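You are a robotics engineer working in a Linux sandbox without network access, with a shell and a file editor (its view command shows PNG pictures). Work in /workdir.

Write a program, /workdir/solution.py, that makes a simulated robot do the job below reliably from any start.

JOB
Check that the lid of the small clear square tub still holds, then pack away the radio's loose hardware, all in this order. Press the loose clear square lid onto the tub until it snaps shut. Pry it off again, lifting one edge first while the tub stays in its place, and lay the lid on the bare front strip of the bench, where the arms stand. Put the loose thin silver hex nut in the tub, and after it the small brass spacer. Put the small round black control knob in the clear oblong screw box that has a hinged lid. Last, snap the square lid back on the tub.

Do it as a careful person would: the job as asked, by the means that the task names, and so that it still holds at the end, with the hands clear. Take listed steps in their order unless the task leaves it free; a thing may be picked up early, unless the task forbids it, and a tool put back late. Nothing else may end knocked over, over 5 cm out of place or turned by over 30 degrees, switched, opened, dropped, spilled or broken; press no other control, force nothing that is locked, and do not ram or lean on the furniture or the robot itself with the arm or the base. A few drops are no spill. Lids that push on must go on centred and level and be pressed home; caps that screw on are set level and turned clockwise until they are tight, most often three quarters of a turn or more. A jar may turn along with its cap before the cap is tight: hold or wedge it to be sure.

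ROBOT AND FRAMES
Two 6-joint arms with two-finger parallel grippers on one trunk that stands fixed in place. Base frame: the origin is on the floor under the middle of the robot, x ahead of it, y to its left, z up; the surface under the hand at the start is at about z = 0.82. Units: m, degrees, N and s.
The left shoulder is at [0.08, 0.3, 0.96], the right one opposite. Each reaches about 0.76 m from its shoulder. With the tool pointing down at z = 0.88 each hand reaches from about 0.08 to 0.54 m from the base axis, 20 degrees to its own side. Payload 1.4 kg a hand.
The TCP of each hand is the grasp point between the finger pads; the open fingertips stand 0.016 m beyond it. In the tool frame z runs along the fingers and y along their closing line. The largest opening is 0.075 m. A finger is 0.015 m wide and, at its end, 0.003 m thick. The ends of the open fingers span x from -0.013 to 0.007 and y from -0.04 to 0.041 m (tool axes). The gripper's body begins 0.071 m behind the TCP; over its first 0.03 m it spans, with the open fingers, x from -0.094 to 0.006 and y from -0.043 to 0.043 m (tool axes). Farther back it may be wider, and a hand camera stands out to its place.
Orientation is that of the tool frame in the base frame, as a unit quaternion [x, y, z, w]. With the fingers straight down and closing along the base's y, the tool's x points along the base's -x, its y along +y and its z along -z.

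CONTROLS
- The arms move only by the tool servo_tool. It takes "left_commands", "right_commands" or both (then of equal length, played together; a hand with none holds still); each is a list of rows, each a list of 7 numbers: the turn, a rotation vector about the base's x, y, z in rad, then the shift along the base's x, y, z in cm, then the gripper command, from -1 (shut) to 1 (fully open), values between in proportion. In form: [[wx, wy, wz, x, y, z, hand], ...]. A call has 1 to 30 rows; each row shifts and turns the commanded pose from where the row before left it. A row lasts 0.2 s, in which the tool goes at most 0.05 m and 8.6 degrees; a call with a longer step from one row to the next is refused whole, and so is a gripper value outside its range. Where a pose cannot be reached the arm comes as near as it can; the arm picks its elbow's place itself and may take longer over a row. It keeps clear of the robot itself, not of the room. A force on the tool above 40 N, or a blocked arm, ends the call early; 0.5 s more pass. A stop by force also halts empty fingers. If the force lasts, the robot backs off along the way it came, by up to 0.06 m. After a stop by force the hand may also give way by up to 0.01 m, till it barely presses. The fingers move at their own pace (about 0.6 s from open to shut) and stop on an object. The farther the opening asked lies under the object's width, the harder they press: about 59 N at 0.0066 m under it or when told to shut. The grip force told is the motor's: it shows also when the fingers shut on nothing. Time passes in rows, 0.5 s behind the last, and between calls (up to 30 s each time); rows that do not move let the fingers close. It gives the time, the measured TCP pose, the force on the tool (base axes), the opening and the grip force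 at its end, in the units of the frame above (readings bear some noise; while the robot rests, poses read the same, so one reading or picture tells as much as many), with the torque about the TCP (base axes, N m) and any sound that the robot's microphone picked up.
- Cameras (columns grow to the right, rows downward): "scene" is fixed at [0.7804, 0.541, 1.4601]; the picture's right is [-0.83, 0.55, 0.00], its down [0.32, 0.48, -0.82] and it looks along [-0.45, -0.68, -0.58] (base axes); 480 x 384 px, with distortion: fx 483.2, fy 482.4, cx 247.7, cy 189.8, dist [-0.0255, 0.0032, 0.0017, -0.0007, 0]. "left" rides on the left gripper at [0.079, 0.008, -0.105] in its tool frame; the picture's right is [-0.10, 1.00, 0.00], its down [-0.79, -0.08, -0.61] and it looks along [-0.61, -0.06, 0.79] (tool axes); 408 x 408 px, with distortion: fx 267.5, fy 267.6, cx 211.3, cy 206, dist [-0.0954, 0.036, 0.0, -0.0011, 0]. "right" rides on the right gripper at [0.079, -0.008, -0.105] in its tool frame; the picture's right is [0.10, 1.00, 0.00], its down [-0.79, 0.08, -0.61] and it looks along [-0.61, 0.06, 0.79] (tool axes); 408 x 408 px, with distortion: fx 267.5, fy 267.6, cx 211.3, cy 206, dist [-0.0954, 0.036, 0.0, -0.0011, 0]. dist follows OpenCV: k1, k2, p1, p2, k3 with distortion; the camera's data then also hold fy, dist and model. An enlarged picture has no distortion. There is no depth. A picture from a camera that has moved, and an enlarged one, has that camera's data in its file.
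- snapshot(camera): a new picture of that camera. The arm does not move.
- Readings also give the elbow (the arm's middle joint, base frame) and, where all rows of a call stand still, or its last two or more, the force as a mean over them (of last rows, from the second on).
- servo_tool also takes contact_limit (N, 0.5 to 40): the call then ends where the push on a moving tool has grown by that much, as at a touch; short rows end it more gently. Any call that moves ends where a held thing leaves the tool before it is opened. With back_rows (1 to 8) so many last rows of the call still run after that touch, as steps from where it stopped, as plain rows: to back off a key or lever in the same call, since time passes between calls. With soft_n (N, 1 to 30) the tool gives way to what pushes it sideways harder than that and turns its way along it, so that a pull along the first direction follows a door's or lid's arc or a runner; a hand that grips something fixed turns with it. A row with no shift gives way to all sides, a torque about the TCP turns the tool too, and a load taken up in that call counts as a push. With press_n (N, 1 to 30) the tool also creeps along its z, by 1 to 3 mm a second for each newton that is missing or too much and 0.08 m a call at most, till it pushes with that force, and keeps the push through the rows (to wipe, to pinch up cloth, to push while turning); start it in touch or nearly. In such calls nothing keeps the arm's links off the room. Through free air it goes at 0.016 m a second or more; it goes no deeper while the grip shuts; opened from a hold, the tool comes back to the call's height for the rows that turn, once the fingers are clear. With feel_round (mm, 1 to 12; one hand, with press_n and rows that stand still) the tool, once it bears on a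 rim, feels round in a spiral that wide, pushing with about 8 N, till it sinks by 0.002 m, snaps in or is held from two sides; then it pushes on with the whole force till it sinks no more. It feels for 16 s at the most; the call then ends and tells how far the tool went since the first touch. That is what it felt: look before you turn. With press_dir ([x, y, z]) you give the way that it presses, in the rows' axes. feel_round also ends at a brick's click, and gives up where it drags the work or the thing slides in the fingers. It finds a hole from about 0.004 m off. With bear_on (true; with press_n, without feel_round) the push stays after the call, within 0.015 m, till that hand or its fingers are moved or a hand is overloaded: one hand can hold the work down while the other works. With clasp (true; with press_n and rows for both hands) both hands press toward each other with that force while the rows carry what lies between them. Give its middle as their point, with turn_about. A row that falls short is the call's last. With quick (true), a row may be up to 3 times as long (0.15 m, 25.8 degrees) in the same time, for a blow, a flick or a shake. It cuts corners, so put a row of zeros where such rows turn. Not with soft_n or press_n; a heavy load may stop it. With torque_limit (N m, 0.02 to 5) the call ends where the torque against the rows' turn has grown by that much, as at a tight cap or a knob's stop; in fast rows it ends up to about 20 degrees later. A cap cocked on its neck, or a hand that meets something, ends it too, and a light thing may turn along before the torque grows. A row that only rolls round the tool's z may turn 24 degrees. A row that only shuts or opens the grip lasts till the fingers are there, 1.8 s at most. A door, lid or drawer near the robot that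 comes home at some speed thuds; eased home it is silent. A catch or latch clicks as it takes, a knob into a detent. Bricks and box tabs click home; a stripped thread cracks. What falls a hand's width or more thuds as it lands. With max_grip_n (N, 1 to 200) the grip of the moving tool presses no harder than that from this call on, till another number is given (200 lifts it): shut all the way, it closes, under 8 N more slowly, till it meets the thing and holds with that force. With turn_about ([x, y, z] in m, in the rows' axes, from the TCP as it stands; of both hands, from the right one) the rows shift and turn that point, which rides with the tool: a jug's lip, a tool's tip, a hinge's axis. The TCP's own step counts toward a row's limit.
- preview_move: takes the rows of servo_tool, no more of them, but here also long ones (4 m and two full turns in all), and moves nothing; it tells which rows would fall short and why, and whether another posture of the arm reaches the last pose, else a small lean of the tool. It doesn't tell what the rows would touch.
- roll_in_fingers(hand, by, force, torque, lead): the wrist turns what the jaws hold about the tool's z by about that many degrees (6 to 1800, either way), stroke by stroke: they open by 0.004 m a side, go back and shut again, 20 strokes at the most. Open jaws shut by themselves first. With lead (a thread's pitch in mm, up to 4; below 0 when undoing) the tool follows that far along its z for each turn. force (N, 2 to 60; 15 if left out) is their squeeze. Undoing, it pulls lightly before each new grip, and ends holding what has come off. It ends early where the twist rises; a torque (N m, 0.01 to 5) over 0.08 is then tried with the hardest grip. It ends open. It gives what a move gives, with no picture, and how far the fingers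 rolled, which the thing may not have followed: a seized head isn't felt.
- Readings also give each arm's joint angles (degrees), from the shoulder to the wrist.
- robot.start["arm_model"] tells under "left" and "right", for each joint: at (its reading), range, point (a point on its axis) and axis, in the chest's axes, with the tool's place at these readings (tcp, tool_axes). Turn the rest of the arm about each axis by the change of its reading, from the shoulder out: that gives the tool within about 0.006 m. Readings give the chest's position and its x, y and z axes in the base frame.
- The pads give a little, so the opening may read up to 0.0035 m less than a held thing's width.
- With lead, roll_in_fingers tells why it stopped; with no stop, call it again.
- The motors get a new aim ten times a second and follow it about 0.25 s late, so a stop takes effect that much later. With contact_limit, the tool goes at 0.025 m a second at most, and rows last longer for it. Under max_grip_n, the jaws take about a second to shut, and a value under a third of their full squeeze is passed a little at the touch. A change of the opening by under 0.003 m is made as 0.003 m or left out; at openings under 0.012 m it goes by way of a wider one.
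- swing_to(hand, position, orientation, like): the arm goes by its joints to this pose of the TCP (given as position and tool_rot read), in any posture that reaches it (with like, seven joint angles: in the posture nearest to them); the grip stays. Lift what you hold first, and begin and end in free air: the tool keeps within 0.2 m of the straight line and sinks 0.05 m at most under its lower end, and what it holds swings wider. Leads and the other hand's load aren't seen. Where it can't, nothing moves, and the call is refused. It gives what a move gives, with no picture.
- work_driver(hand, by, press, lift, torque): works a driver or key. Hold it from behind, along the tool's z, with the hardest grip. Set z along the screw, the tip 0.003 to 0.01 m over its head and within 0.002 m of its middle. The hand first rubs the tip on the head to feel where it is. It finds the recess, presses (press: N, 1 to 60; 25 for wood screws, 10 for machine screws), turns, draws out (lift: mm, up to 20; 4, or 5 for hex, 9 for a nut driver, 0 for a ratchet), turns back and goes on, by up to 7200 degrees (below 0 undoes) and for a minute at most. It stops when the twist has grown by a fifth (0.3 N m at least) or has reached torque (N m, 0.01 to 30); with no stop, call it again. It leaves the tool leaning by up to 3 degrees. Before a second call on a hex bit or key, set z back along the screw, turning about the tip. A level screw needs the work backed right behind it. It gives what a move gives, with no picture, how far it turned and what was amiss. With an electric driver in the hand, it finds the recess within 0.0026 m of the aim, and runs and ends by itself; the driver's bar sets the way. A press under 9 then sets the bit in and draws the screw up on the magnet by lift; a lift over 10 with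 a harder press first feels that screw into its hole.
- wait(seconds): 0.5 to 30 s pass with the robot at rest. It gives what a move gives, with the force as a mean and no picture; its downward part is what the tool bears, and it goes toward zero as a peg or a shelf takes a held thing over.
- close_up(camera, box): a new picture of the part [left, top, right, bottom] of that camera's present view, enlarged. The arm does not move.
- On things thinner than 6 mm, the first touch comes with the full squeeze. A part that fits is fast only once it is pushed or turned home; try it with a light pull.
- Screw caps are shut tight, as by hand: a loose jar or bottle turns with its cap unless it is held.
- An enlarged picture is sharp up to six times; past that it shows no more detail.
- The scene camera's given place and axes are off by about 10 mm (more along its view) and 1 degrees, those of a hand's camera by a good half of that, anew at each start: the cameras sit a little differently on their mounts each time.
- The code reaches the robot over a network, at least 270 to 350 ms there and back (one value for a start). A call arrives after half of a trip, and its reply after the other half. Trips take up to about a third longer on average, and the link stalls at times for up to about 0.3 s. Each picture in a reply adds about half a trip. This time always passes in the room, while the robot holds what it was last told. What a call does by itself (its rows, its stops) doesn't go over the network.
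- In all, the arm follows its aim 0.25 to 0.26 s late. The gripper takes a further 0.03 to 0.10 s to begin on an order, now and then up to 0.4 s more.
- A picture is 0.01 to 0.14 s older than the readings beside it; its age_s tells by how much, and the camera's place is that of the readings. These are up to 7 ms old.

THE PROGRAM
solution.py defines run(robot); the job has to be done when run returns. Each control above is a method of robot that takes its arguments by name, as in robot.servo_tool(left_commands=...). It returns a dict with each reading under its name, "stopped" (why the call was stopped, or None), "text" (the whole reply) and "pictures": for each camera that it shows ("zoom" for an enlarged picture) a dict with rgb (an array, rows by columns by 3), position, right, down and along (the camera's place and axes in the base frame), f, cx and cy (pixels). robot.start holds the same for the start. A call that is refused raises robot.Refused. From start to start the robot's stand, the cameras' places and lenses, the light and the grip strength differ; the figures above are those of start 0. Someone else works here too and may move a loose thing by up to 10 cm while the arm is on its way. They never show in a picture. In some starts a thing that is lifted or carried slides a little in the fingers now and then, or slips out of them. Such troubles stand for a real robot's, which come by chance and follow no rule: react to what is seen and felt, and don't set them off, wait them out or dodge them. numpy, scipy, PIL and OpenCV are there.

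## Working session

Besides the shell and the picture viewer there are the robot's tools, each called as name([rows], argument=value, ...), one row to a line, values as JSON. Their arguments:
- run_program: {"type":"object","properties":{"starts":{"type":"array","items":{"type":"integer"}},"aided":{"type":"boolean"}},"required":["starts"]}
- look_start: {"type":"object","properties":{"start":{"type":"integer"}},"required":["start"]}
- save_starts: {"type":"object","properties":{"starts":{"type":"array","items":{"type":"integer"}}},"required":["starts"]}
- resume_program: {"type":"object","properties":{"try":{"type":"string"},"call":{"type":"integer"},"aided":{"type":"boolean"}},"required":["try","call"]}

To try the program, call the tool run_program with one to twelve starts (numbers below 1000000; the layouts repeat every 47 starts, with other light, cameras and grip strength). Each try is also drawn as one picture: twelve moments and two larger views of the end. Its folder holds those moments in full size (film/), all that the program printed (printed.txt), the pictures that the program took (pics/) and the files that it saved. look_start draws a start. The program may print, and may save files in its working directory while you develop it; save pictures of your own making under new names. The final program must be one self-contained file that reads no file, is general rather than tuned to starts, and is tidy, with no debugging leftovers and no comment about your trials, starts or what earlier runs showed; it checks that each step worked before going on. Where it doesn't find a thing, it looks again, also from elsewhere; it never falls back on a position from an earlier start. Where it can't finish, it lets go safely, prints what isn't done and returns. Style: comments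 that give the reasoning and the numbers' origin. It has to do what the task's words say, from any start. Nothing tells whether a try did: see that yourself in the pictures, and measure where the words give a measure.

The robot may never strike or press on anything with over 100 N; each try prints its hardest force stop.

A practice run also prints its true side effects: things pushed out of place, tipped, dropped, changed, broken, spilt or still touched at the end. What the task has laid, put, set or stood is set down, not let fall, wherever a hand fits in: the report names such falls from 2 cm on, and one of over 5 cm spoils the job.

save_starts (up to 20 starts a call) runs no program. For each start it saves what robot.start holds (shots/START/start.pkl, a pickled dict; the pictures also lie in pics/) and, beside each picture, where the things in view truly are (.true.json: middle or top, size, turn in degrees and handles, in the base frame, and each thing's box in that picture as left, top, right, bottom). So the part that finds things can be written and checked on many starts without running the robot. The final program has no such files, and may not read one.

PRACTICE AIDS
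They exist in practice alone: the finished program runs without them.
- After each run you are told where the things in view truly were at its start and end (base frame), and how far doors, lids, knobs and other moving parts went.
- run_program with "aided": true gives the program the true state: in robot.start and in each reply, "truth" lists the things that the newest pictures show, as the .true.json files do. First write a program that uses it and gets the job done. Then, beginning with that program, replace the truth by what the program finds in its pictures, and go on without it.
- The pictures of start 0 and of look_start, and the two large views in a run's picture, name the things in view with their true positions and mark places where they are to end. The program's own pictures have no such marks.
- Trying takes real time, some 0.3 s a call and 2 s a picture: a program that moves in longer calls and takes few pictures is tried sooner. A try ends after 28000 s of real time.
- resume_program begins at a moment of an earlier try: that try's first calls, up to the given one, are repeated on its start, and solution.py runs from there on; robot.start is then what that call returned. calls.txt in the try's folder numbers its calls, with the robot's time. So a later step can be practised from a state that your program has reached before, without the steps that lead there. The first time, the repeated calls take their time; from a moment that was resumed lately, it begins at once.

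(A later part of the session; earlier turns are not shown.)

```bash
cd /workdir && cat src/40_job.py
```

```text
# ------------------------------------------------------------------ the job

# Where the left hand looks from (x, y, lean), 0.13 m over the bench; the right hand mirrors them.
# Together they see all that the hands can reach, and each shares speckle with its neighbours.
LOOKOUTS = [(0.36, 0.28, 0), (0.29, 0.27, 0), (0.29, 0.10, 0), (0.40, 0.10, 10), (0.48, 0.11, 22), (0.47, 0.27, 15)]
HOVER = 0.045                # of the fingertips over the bench: above the tub, with the bench in clear view
SHUT_HEIGHT = 0.0252         # of the tub with its lid snapped on; a loose lid lies 3 mm higher
LONGEST_FALL = 0.05          # that the task allows
TRIES = 4                    # of each step


def lookouts(arm):
    return [(np.array([x, y * arm.side, 0.95]), tool_axes(0, lean)) for x, y, lean in LOOKOUTS]


def hover(point, R, height=HOVER):
    """A TCP over a point, and a little past it so that the fingers do not hide what lies there."""
    return pinch(point + UP * height + np.cross(R[:, 1], UP) * 0.015, R)


def pry_grips(shut, along, edge):
    """The poses of the hand that lifts the lid's edge towards `edge`, and of the one that holds the tub.

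    They come from the two ends of `along`, leaning 45 degrees, which leaves 9 mm between their
    bodies. The lifter's tips end 2 mm under the lid's skirt. The lid overhangs the tub, so the holder
    is rolled by 14 degrees: one pad takes the wall low down under the edge that is to rise, the
    other the opposite side at the lid's height, 8 mm from its tip."""
    corner = np.array([TIP_HALF, 0, TIP])
    lifter = tool_axes(heading(-along), 45)
    holder = turn(np.cross(UP, edge) * np.radians(14)) @ tool_axes(heading(along), 45)
    low, high = edge * 0.03 + UP * 0.0025, -edge * 0.0315 + UP * 0.0245
    middle = low - holder[:, 1] * ((low - high) @ holder[:, 1]) / 2
    return ((shut.foot + along * 0.021 + UP * 0.0185 - lifter @ corner, lifter),
            (shut.foot - along * 0.016 + middle - holder @ corner, holder))


class Load:
    """A thing in a hand: where its foot is and how it is turned, in tool axes."""

    def __init__(self, thing, arm, foot, axes):
        p, R = arm.pose()
        self.thing, self.foot, self.axes = thing, R.T @ (foot - p), R.T @ axes

    def pose_for(self, foot, yaw):
        """The tool's pose that has the thing level at this place."""
        R = about("z", yaw) @ self.axes.T
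        return foot - R @ self.foot, R

    def points(self):
        """Points on its underside, in tool axes."""
        shares = np.array(list(product((-0.5, 0, 0.5), (-0.5, 0, 0.5), [0])))
        return self.foot + shares * self.thing.size @ self.axes.T


class Job:
    """The steps of the job, with what is known of the bench and the things on it."""

    def __init__(self, link):
        self.link, self.bench = link, BenchMap()
        self.arms = [Arm(name, link, self.bench) for name in ("left", "right")]
        self.parked = {arm: False for arm in self.arms}
        self.tub = Thing("tub", (0.06, 0.06, TUB_HEIGHT), TUB_HEIGHT, TUB_RIM.find, 0.55)
        self.shut = Thing("shut tub", (0.063, 0.063, SHUT_HEIGHT), SHUT_HEIGHT, find_lid, 0.65)
        self.lid = LooseLid(self.tub)
        # The nut sits steadily with two corners to the pads. Taken otherwise, it turns so and may tip.
        self.nut = Thing("nut", (0.016, 0.016, 0.002), 0.002, find_nut, 0.55,
                         [(a, 0.014) for a in range(30, 360, 60)])
        self.spacer = Thing("spacer", (0.02, 0.006, 0.006), 0.003, find_spacer, 0.76,
                            [(a, 0.02 if a % 180 else 0.006) for a in range(0, 360, 90)])
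        self.knob = Thing("knob", (0.017, 0.017, 0.014), 0.007, find_knob, 0.78,
                          [(a, 0.017) for a in range(0, 360, 20)])
        self.box = Thing("screw box", (0.081, 0.057, BOX_HEIGHT), BOX_HEIGHT, BOX_RIM.find, 0.5)
        self.loose = [self.tub, self.lid, self.nut, self.spacer, self.knob]
        self.clutter = self.scene = self.behind = self.front = None
        self.taken = []                              # places on the tub's floor, in its own axes
        self.misses = 0                              # presses in a row that have not snapped the lid on

    @property
    def snapped(self):
        """The lid is heard to snap as it goes home, and to pop as it comes off."""
        return self.link.heard.rfind("snap") > self.link.heard.rfind("pop")

    # ---- looking

    def survey(self):
        """Map the bench, learn how the arms' readings err, and find everything."""
        shots = []
        for arm in self.arms:
            arm.grip(OPEN)
            for number, pose in enumerate(lookouts(arm)):
                self.go(arm, arm.reach(*pose))
                if number == 0:
                    arm.calibrate_camera()
                shots.append((arm, pose, arm.snapshot(), arm.joints(), *arm.read()))
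            self.park(arm)
        views = [shot[2] for shot in shots]
        self.bench.build(views)
        shots = [shot for shot in shots if any(frame.view is shot[2] for frame in self.bench.frames)]
        views = [shot[2] for shot in shots]
        self.learn_from(shots)
        self.mend_scale(shots)
        self.learn_from(shots)
        self.park(*self.arms)
        self.locate_scene_camera()
        for thing in self.loose:
            if not thing.accept(max((thing.spot(view) for view in views), key=lambda seen: seen.score)):
                self.find(thing)
        self.behind = [self.scene_view([0.7, y, BENCH]) for y in (0, -0.18, 0.18)]
        if not self.box.accept(max((self.box.spot(view) for view in self.behind), key=lambda seen: seen.score)):
            self.find(self.box)
        for arm, _, view, *_ in shots:
            black_out_hand(view, arm)
        self.clutter = Clutter(views, self.behind, self.scene, self.loose)
        self.front = np.percentile(self.bench.shared[:, 0], 0.5)

    def mend_scale(self, shots):
        """The map's scale comes from the readings, to 2 %, and that would put the lid 4 mm off the tub.
        The size of the tub in a sharp picture mends it, or else that of the lid."""
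        for thing in (self.tub, self.lid):
            sights = [(thing.spot(view), arm, pose) for arm, pose, view, *_ in shots]
            for seen, arm, pose in sorted(sights, key=lambda sight: -sight[0].score)[:2]:
                self.travel(arm, arm.reach(*pose))
                view = arm.look()
                seen = thing.spot(arm.zoom(view, seen.centre, 0.05), seen.centre, 0.01)
                if view.located and seen.score > thing.sure + 0.1:
                    factor = 1 - seen.rise[2] / (view.t[2] - thing.level)
                    return self.bench.rescale(factor, np.r_[seen.centre[:2], BENCH])

    def learn_from(self, shots):
        for arm in self.arms:
            arm.errors = []
        for arm, _, *sight in shots:
            arm.learn(*sight)

    def locate_scene_camera(self):
        self.scene = View(self.link.call("snapshot", camera="scene")["pictures"]["scene"])
        for y in (0, -0.12, 0.12):
            view = zoom(self.link, "scene", self.scene, np.array([0.45, y, BENCH]), 0.1)
            if self.bench.locate(view):
                self.scene.R, self.scene.t = view.R, view.t
                return

    def scene_view(self, centre, radius=0.13):
        return zoom(self.link, "scene", self.scene, np.array(centre), radius)

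    def watch(self, arm, thing):
        """Look for a thing with a hand's camera: closely where it was, else all over the picture."""
        view = arm.look()
        if thing.seen:
            close = arm.zoom(view, thing.seen.centre, thing.size[0] * 0.65 + 0.015)
            if thing.accept(thing.spot_again(close, 0.015)):
                if not view.located:                 # then its size tells the camera's height
                    arm.rest[:3] -= thing.seen.rise
                return True
        return thing.accept(thing.spot(view))

    def find(self, thing):
        """Look for a thing with the scene camera: where it was, then all over the bench with the arms
        out of the way. Then from the lookouts, and from beside them, since the fingers hide much."""
        def shows_at(centre):
            return thing.accept(thing.spot(self.scene_view(centre), centre))

        last = [thing.foot] if thing.seen else []
        if any(map(shows_at, last)):
            return
        self.park(*self.arms)
        if any(map(shows_at, [*last, *product((0.36, 0.56), (0, -0.2, 0.2), [BENCH])])):
            return
        # Only now may the lid be taken to lie aslant: from afar, a glaring tub looks much like that.
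        if last and thing.accept(thing.spot_again(self.scene_view(thing.foot), 0.13)):
            return
        places = [(arm, p, R) for arm in self.arms for p, R in lookouts(arm)]
        if thing.seen:
            places.sort(key=lambda place: np.linalg.norm(place[1] - thing.foot))
        for shift, (arm, p, R) in product((0, 0.04), places):
            self.travel(arm, arm.reach_towards(p + [shift, -shift * arm.side, 0], R))
            if self.watch(arm, thing):
                return
        raise Lost(f"the {thing.name} is nowhere to be seen")

    def still_there(self, arm, thing):
        """Look at a thing from above it; if it has gone elsewhere, find it, and say no."""
        before = thing.seen
        if not self.watch(arm, thing):
            self.find(thing)
            return False
        return np.linalg.norm(thing.seen.centre - before.centre) < 0.012

    # ---- moving

    def clearance(self, points, skip=()):
        held = [arm.load.thing for arm in self.arms if arm.load]
        distances = [thing.distance(points) for thing in self.loose if thing.seen and thing not in [*skip, *held]]
        return np.min(distances + [self.clutter.distance(points) if self.clutter else points[:, 2] - BENCH - 0.05])

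    def rate(self, arm, p, R, gap, skip=()):
        """How good a pose is for work: up to 1 each for room in the joints and about the hand."""
        room = arm.room(p, R)
        if room > 2:
            room = min(room, arm.room(hover(p, R), R))
        if room <= 2:
            return -np.inf
        free = self.clearance(hand_points(gap) @ R.T + p, skip)
        # Leaning by over 50 degrees, the hand's camera comes down to the fingertips' level.
        return min(room / 20, 1) + min(free / 0.012, 1) - max(lean_of(R) - 50, 0) / 5

    def go(self, arm, goal):
        self.parked[arm] = False
        arm.drive(goal, pace=0.03)

    def travel(self, arm, goal, alone=True):
        """Go up, across at the lowest height that clears everything, and down to a posture."""
        if alone:
            self.park(*(other for other in self.arms if other is not arm))
        body = np.r_[hand_points(arm.gap()), arm.load.points() if arm.load else np.zeros((0, 3))]

        def body_at(q):
            p, R = arm.pose_at(q)
            return p + body @ R.T

        ends = arm.joints(), goal
        for height in (0.035, 0.05, 0.07, 0.1):
            rises = [max(0, BENCH + height - body_at(q)[:, 2].min()) for q in ends]
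            over = [arm.raised(q, rise) for q, rise in zip(ends, rises)]
            swept = np.concatenate([body_at(q) for q in np.linspace(*over, 15)])
            if min(self.clearance(swept), swept[:, 2].min() - BENCH - 0.01) > 0.01:
                break
        if rises[0] > 0.001:
            arm.drive(over[0], pace=0.015)
        self.go(arm, over[1])
        if rises[1] > 0.001:
            arm.drive(goal, pace=0.015)
        self.check_load(arm)

    def park(self, *arms):
        """Out of the other arm's way and out of the scene camera's sight of the work."""
        for arm in arms:
            if not self.parked[arm]:
                self.travel(arm, arm.reach(np.array([0.3, 0.36 * arm.side, 0.95]), tool_axes()), alone=False)
                self.parked[arm] = True

    # ---- holding

    def check_load(self, arm):
        if arm.load and arm.gap() < arm.load.thing.size[1] * 0.9 - 0.003:
            raise Failed(f"the {arm.load.thing.name} has slipped out of the fingers")

    def release(self, arm, opening):
        """Open the fingers; the thing is then taken to lie under them."""
        if arm.load:
            p, R = arm.pose()
            thing, place = arm.load.thing, p + R @ arm.load.foot
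            thing.seen = Seen([*place[:2], thing.level], heading(R @ arm.load.axes[:, 0]))
        arm.load = None
        arm.grip(min(opening, OPEN))

    def choose_grip(self, thing, leans, goals):
        """The arm, the hand's axes and the width that serve best both here and at one of the goals."""
        options = []
        for arm, lean in product(self.arms, leans):
            there = goals(arm, lean)
            for angle, width in thing.grips if there > -np.inf else ():
                R = thing.seen.tilt @ tool_axes(thing.seen.yaw + angle, lean)
                here = self.rate(arm, pinch(thing.foot, R), R, min(width + 0.014, OPEN), [thing])
                # Among equals: the lean named first, the narrower grip, the nearer arm.
                liking = -0.012 * abs(lean - leans[0]) - 5 * width + 0.3 * arm.side * thing.foot[1]
                options.append((here + there + liking, arm, angle, lean, width))
        if not options or max(option[0] for option in options) == -np.inf:
            raise Failed(f"no hand can take the {thing.name} and bring it to its place")
        return max(options, key=lambda option: option[0])[1:]

    def pick(self, thing, leans, goals, above=-0.005, force=20):
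        """Take a thing from the bench with the fingertips this far above it. A command below the bench
        presses them on it with 2 N or so, which a flat thing needs. Returns the arm."""
        for number in range(TRIES):
            arm, angle, lean, width = self.choose_grip(thing, leans, goals)
            yaw = thing.seen.yaw + angle
            arm.grip(OPEN)
            R = tool_axes(yaw, min(lean, 30))        # leaning more, the camera would look along the bench
            self.travel(arm, arm.reach_towards(hover(thing.foot, R), R))
            # What the hand's camera cannot make out is at last taken where the scene camera shows it.
            if number == TRIES - 1 or self.still_there(arm, thing):
                break
        if thing is not self.lid and self.tub.holds(thing.foot):
            raise Failed(f"the {thing.name} lies in the tub")
        R = thing.seen.tilt @ tool_axes(nearest_angle(thing.seen.yaw + angle, yaw, 360 / len(thing.grips)), lean)
        arm.grip(min(width + 0.014, OPEN))
        near = pinch(thing.foot + UP * max(above, 0.004), R)
        self.travel(arm, arm.reach(near + UP * 0.02, R))
        arm.move(near, R, pace=0.006)
        arm.settle(near, R, flat=0.001, degrees=0.7)
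        if np.linalg.norm(arm.miss(near, R)[:3]) > 0.004:
            raise Failed(f"something keeps the fingers from the {thing.name}")
        if above < 0:
            arm.move(pinch(thing.foot + UP * above, R), R, pace=0.003, once=True)
< truncated lines 298-399 >
...nge(3):
                # Two misses point to an error of sight, which would repeat: then try 1 mm aside, all round.
                self.press_on(arm, about("z", 135 * self.misses)[:, 0] * 0.001 * (self.misses > 1))
                self.misses = 0 if self.snapped else self.misses + 1
                if self.snapped:
                    break
            else:
                raise Failed("the lid does not snap on")
            self.release(arm, OPEN)
            R = arm.pose()[1]
            arm.move(hover(self.tub.foot + UP * TUB_HEIGHT, R, 0.035), R)
            self.still_there(arm, self.shut)

    def measure_lid(self, arm):
        """Bring the lid's pose in the hand up to date. Returns the close picture, or None if it cannot."""
        view = arm.look()
        (p, R), load = arm.pose(), arm.load
        axes = R @ load.axes
        top = p + R @ load.foot + axes[:, 2] * LID_HEIGHT
        close = arm.zoom(view, top, 0.052)
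        fit = fit_tilted_lid(close, top, axes, R[:, 1])
        if fit:
            arm.load = Load(self.lid, arm, fit[0] - fit[1][:, 2] * LID_HEIGHT, fit[1])
        return fit and close

    def press_on(self, arm, aside):
        """Centre the held lid over the tub and press."""
        def above(height):
            return arm.load.pose_for(self.tub.foot + aside + UP * (TUB_HEIGHT + height),
                                     nearest_angle(self.tub.seen.yaw, yaw, 90))

        def rating(yaw):
            return self.rate(arm, *arm.load.pose_for(self.tub.foot + UP * TUB_HEIGHT, yaw), OPEN, [self.tub])

        for _ in range(TRIES):
            yaw = max(self.tub.seen.yaw + np.arange(0, 360, 90), key=rating)
            p, R = above(0.025)
            self.travel(arm, arm.reach(p + np.cross(R[:, 1], UP) * 0.015, R))
            if self.still_there(arm, self.tub):
                break
        else:
            raise Failed("the tub cannot be made out from close by")
        # From here the tub's rim shows through the lid, so one picture measures both.
        for height in (0.012, 0.02):
            arm.move(*above(height), pace=0.01)
            close = self.measure_lid(arm)
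            if close:
                break
        else:
            raise Failed("the lid sits askew in the fingers")
        seen = self.tub.spot(close, self.tub.foot, 0.004)
        if seen.score > 0.7:
            self.tub.seen = seen
        self.shut.seen = Seen(self.tub.foot + UP * SHUT_HEIGHT, self.tub.seen.yaw)
        arm.move(*above(0.003), pace=0.004)
        arm.settle(*above(0.002))
        arm.settle(*above(-0.0005), high=0.001)
        # It takes 11 to 16 N; a lid that has not snapped at 24 N stands on the rim.
        with suppress(Failed):                       # the robot may end the push itself, as blocked
            for _ in range(6):
                home = self.snapped                  # one more push after the snap seats all round
                play({arm: arm.winding(-UP * 4, self.tub.foot + UP * TUB_HEIGHT)})
                if home or arm.pose()[0][2] < above(-0.022)[0][2]:
                    break
        play({arm: arm.unwinding()})

    def open_tub(self):
        """Pry the lid off and lay it on the front strip."""
        self.lay_down(self.pry() if self.snapped else self.take_lid(lambda arm, lean: 0))
        self.find(self.lid)
        if self.lid.foot[0] > self.front + 0.15 or self.tub.distance(self.lid.foot) < 0.035:
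            raise Failed("the lid does not lie on the front strip")

    def plan_pry(self):
        """Which hand lifts and which holds, the heading from the holder to the lifter, and the side of it
        on which the lid's edge rises."""
        options = []
        for yaw, side, arms in product(nearest_angle(self.shut.seen.yaw, 90, 90) + np.array([0, 180]), (-1, 1),
                                       (self.arms, self.arms[::-1])):
            along, edge = self.pry_axes(yaw, side)
            grips = pry_grips(self.shut, along, edge)
            score = min(self.rate(arm, *pose, OPEN, [self.tub, self.lid]) for arm, pose in zip(arms, grips))
            score += 0.05 * arms[0].side + 0.02 * self.swing_angle(arms[0], *grips[0], edge)
            options.append((score, *arms, yaw, side))
        best = max(options, key=lambda option: option[0])
        if best[0] == -np.inf:
            raise Failed("the two hands cannot both reach the tub")
        return best[1:]

    def pry_axes(self, yaw, side):
        along, edge, _ = about("z", nearest_angle(self.shut.seen.yaw, yaw, 90)).T
        return along, edge * side

    def swung(self, p, R, edge, degrees, rise):
        """The lifter's pose with the lid swung up about its far edge, and risen along its own normal."""
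        hinge, spin = self.shut.foot + UP * TUB_HEIGHT - edge * 0.03, turn(np.cross(edge, UP) * np.radians(degrees))
        return hinge + spin @ (p - hinge + UP * rise), spin @ R

    def swing_angle(self, lifter, p, R, edge):
        """How far the lid can be swung up: 18 degrees, or less where the arm's reach ends before."""
        return next((degrees for degrees in (18, 14, 10, 6, 3)
                     if lifter.room(*self.swung(p, R, edge, degrees, 0.028)) > 10), 0)

    def take_hold(self, lifter, holder, yaw, side):
        """Close one hand on the lid and the other on the tub."""
        poses = []
        for number, arm in enumerate((lifter, holder)):
            # Leaning as for its grip, a hand's camera would look along the bench, not at it.
            p, R = pry_grips(self.shut, *self.pry_axes(yaw, side))[number]
            ahead = np.cross(R[:, 1], UP)
            self.travel(arm, arm.reach_towards(p + UP * 0.055 - ahead * 0.005, tool_axes(heading(ahead), 25)),
                        alone=arm is lifter)
            there = self.still_there(arm, self.shut)
            self.tub.seen = Seen(self.shut.foot + UP * TUB_HEIGHT, self.shut.seen.yaw)
            if not there:
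                raise Failed("the tub has been moved")
            # Each hand goes by its own sight of the lid, and waits where the other has room to look.
            p, R = pry_grips(self.shut, *self.pry_axes(yaw, side))[number]
            poses.append((p, R))
            arm.drive(arm.reach_towards(p + UP * 0.05 - ahead * (0.06 if arm is lifter else 0.03), R))
            arm.look()
        for arm, (p, R) in zip((lifter, holder), poses):
            arm.move(p - R[:, 2] * 0.025, R)
            arm.move(p, R, pace=0.008)
            arm.settle(p, R, flat=0.001, high=0.001, degrees=1)
        # The lifter shuts first: the holder's slanted grip would tip a tub that stands free.
        lifter.grip(0.0, max_grip_n=200)
        holder.grip(0.0, max_grip_n=35)
        if min(lifter.gap(), holder.gap()) < 0.055:
            raise Failed("the fingers have not caught the tub")

    def pry(self):
        """One hand holds the tub while the other rolls the lid up about one edge. Returns the latter."""
        lifter, holder, yaw, side = self.plan_pry()
        self.take_hold(lifter, holder, yaw, side)
        load = Load(self.lid, lifter, self.shut.foot + UP * (SHUT_HEIGHT - LID_HEIGHT), self.shut.seen.axes())
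        edge = self.pry_axes(yaw, side)[1]
        rim, axis = self.shut.foot + UP * TUB_HEIGHT + edge * 0.03, np.cross(edge, UP)
        # Equal and opposite twists leave the tub where it is. The lid lets go at about 1.2 N m;
        # if it has not at 1.4, its edge is pulled as well.
        for step in range(10):
            pull, twist = (UP * 3, axis * 0.05) if step > 6 else (UP * 0, axis * 0.2)
            with suppress(Failed):                   # the robot may end the call, as blocked, just as the lid pops
                play({holder: holder.winding(-pull, rim, -twist), lifter: lifter.winding(pull, rim, twist)})
            if not self.snapped:
                break
            if min(lifter.gap(), holder.gap()) < 0.057:
                raise Failed("the fingers have slid off the tub")
        else:
            raise Failed("the lid does not come off")
        lifter.load = load
        # While both unwind, the lid swings up about the edge that is still on the rim.
        p, R = lifter.pose()
        angle = self.swing_angle(lifter, p, R, edge)
        swing = [lifter.reach(*self.swung(p, R, edge, angle * share, 0.003 * share)) - lifter.joints()
                 for share in ramp(1, 6)]
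        play({holder: holder.unwinding(), lifter: lifter.unwinding() + swing})
        # The holder's upper pad leans over that edge, so it leaves first. Then the lid rises along
        # its own normal, which takes its skirt and the finger beside it away from the wall.
        holder.grip(OPEN)
        here, axes = holder.pose()
        holder.move(here - axes[:, 2] * 0.04, axes, pace=0.01)
        lifter.move(*self.swung(p, R, edge, angle, 0.028), pace=0.007)
        return lifter

    def pack(self, part):
        """Put a small part on the tub's floor."""
        # One that has slipped out of the fingers near the tub may be in it already.
        nearer = self.arms[0] if self.tub.foot[1] > 0 else self.arms[1]
        if self.tub.distance(part.foot) > 0.02 or not self.seen_in_tub(nearer, part, 20):
            arm = self.pick(part, (10, 0, 20, 30, 40), lambda arm, lean: self.way_into_tub(arm, lean)[0])
            lean, opening = lean_of(arm.pose()[1]), max(arm.gap() + 0.007, 0.013)
            R = self.over_tub(arm, lean)
            p = self.place_in_tub(R, opening)
            arm.move(p + UP * 0.03, R)
            arm.settle(p + UP * 0.03, R, flat=0.002, high=0.004, degrees=2)
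            arm.move(p, R, pace=0.006, once=True)
            arm.settle(p, R, flat=0.003, high=0.002, degrees=2, tries=3)
            self.check_load(arm)
            self.release(arm, opening)
            arm.move(p + UP * HOVER, R, pace=0.01)
            if not self.seen_in_tub(arm, part, lean):
                raise Failed(f"the {part.name} has not landed in the tub")
        self.taken.append(((part.foot - self.tub.foot) @ self.tub.seen.axes())[:2])
        self.loose.remove(part)

    def knob_in_box(self):
        """Look whether the knob lies in the screw box; if not, find it."""
        self.park(*self.arms)
        place = self.box.foot + UP * 0.009
        before = min(self.behind, key=lambda view: np.linalg.norm(view.ground() - place))
        seen = find_newcomer(before, self.scene_view(place, 0.07), place, 0.05)
        if not (self.box.holds(seen.centre) and self.knob.accept(seen)):
            try:
                self.find(self.knob)
            except Lost:
                # Only the scene camera sees into the box, and glare on the open lid can blind it.
                if not self.box.holds(self.knob.foot):
                    raise
                print("The knob cannot be made out in the screw box, but was let go there and shows nowhere else.")
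        return self.box.holds(self.knob.foot)

    def over_box(self, arm):
        """Bring the knob over the screw box. Returns the posture for letting it go, and its fall from there."""
        for _ in range(TRIES):
            goal, fall = plan_drop(arm, arm.load.foot + arm.load.axes[:, 2] * 0.007, self.box, self.clutter)
            if fall > LONGEST_FALL:
                raise Failed("the screw box is out of reach")
            # A long move may end 3 mm too far out, where the robot's own solver goes astray. So the
            # elbow stays bent till the hand is 0.11 m over its goal.
            above, before = goal - SHOULDER * np.radians(9) + BEND * np.radians(16), self.box.foot
            self.travel(arm, above)
            self.find(self.box)
            if np.linalg.norm(self.box.foot - before) < 0.005:
                if self.parked[arm]:                 # it had hidden the box from the scene camera
                    self.travel(arm, above)
                return goal, fall
        raise Failed("the screw box does not stay in its place")

    def lower_knob(self, arm, goal, fall):
        """Reach down past the radio and let go. Whatever happens, leave by the same arc: it alone is clear."""
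        try:
            arm.drive(goal - SHOULDER * np.radians(7) + BEND * np.radians(5), pace=0.008, once=True)
            arm.drive(goal - SHOULDER * np.radians(2), pace=0.008, once=True)
            arm.sink(goal)
            self.check_load(arm)
            if arm.pose()[0][2] - arm.pose_at(goal)[0][2] + fall > LONGEST_FALL:
                raise Failed("the hand does not get low enough over the screw box")
            self.release(arm, 0.027)
        finally:
            arm.drive(arm.joints() - SHOULDER * np.radians(9) + BEND * np.radians(6), pace=0.01, once=True)

    def pack_knob(self):
        """Put the knob in the screw box, from as low as the hand can get."""
        knob, box = self.knob, self.box
        if box.distance(knob.foot) > 0.03 or not self.knob_in_box():
            # Held by its upper part, it stands out beyond the tips, which adds to the reach.
            # If only the wrong hand reaches the knob, it lays it on the front strip for the other one.
            falls = {arm: plan_drop(arm, np.array([0.002, 0, 0.013]), box, self.clutter)[1] for arm in self.arms}
            arm = self.pick(knob, (25, 15, 35, 45), lambda arm, lean: -20 * min(falls[arm], 0.2), above=0.004)
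            self.lower_knob(arm, *self.over_box(arm))
            if not self.knob_in_box():
                raise Failed("the knob has not landed in the screw box")
        self.loose.remove(knob)

    def steps(self):
        return [("look over the bench", self.survey),
                ("snap the lid on the tub", self.close_tub),
                ("pry the lid off and lay it on the front strip", self.open_tub),
                ("put the nut in the tub", lambda: self.pack(self.nut)),
                ("put the spacer in the tub", lambda: self.pack(self.spacer)),
                ("put the knob in the screw box", self.pack_knob),
                ("snap the lid back on the tub", self.close_tub)]

    def attempt(self, name, step):
        """Do a step, beginning anew after each mishap. Tells whether it got done."""
        for _ in range(TRIES):
            try:
                step()
                return True
            except self.link.troubles as trouble:
                print(f"Trouble while trying to {name}: {trouble}.")
                self.come_to_rest()
        return False

    def come_to_rest(self):
        for _ in range(2):                           # a thing may slip while it is being laid down
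            try:
                return self.let_go()
            except self.link.troubles as trouble:
                print(f"Trouble while letting go: {trouble}.")


def run(robot):
    job = Job(Link(robot))
    steps = job.steps()
    while steps and job.attempt(*steps[0]):
        steps.pop(0)
    job.come_to_rest()
    print("Not done: " + "; ".join(name for name, _ in steps) + "." if steps else "All done.")
```

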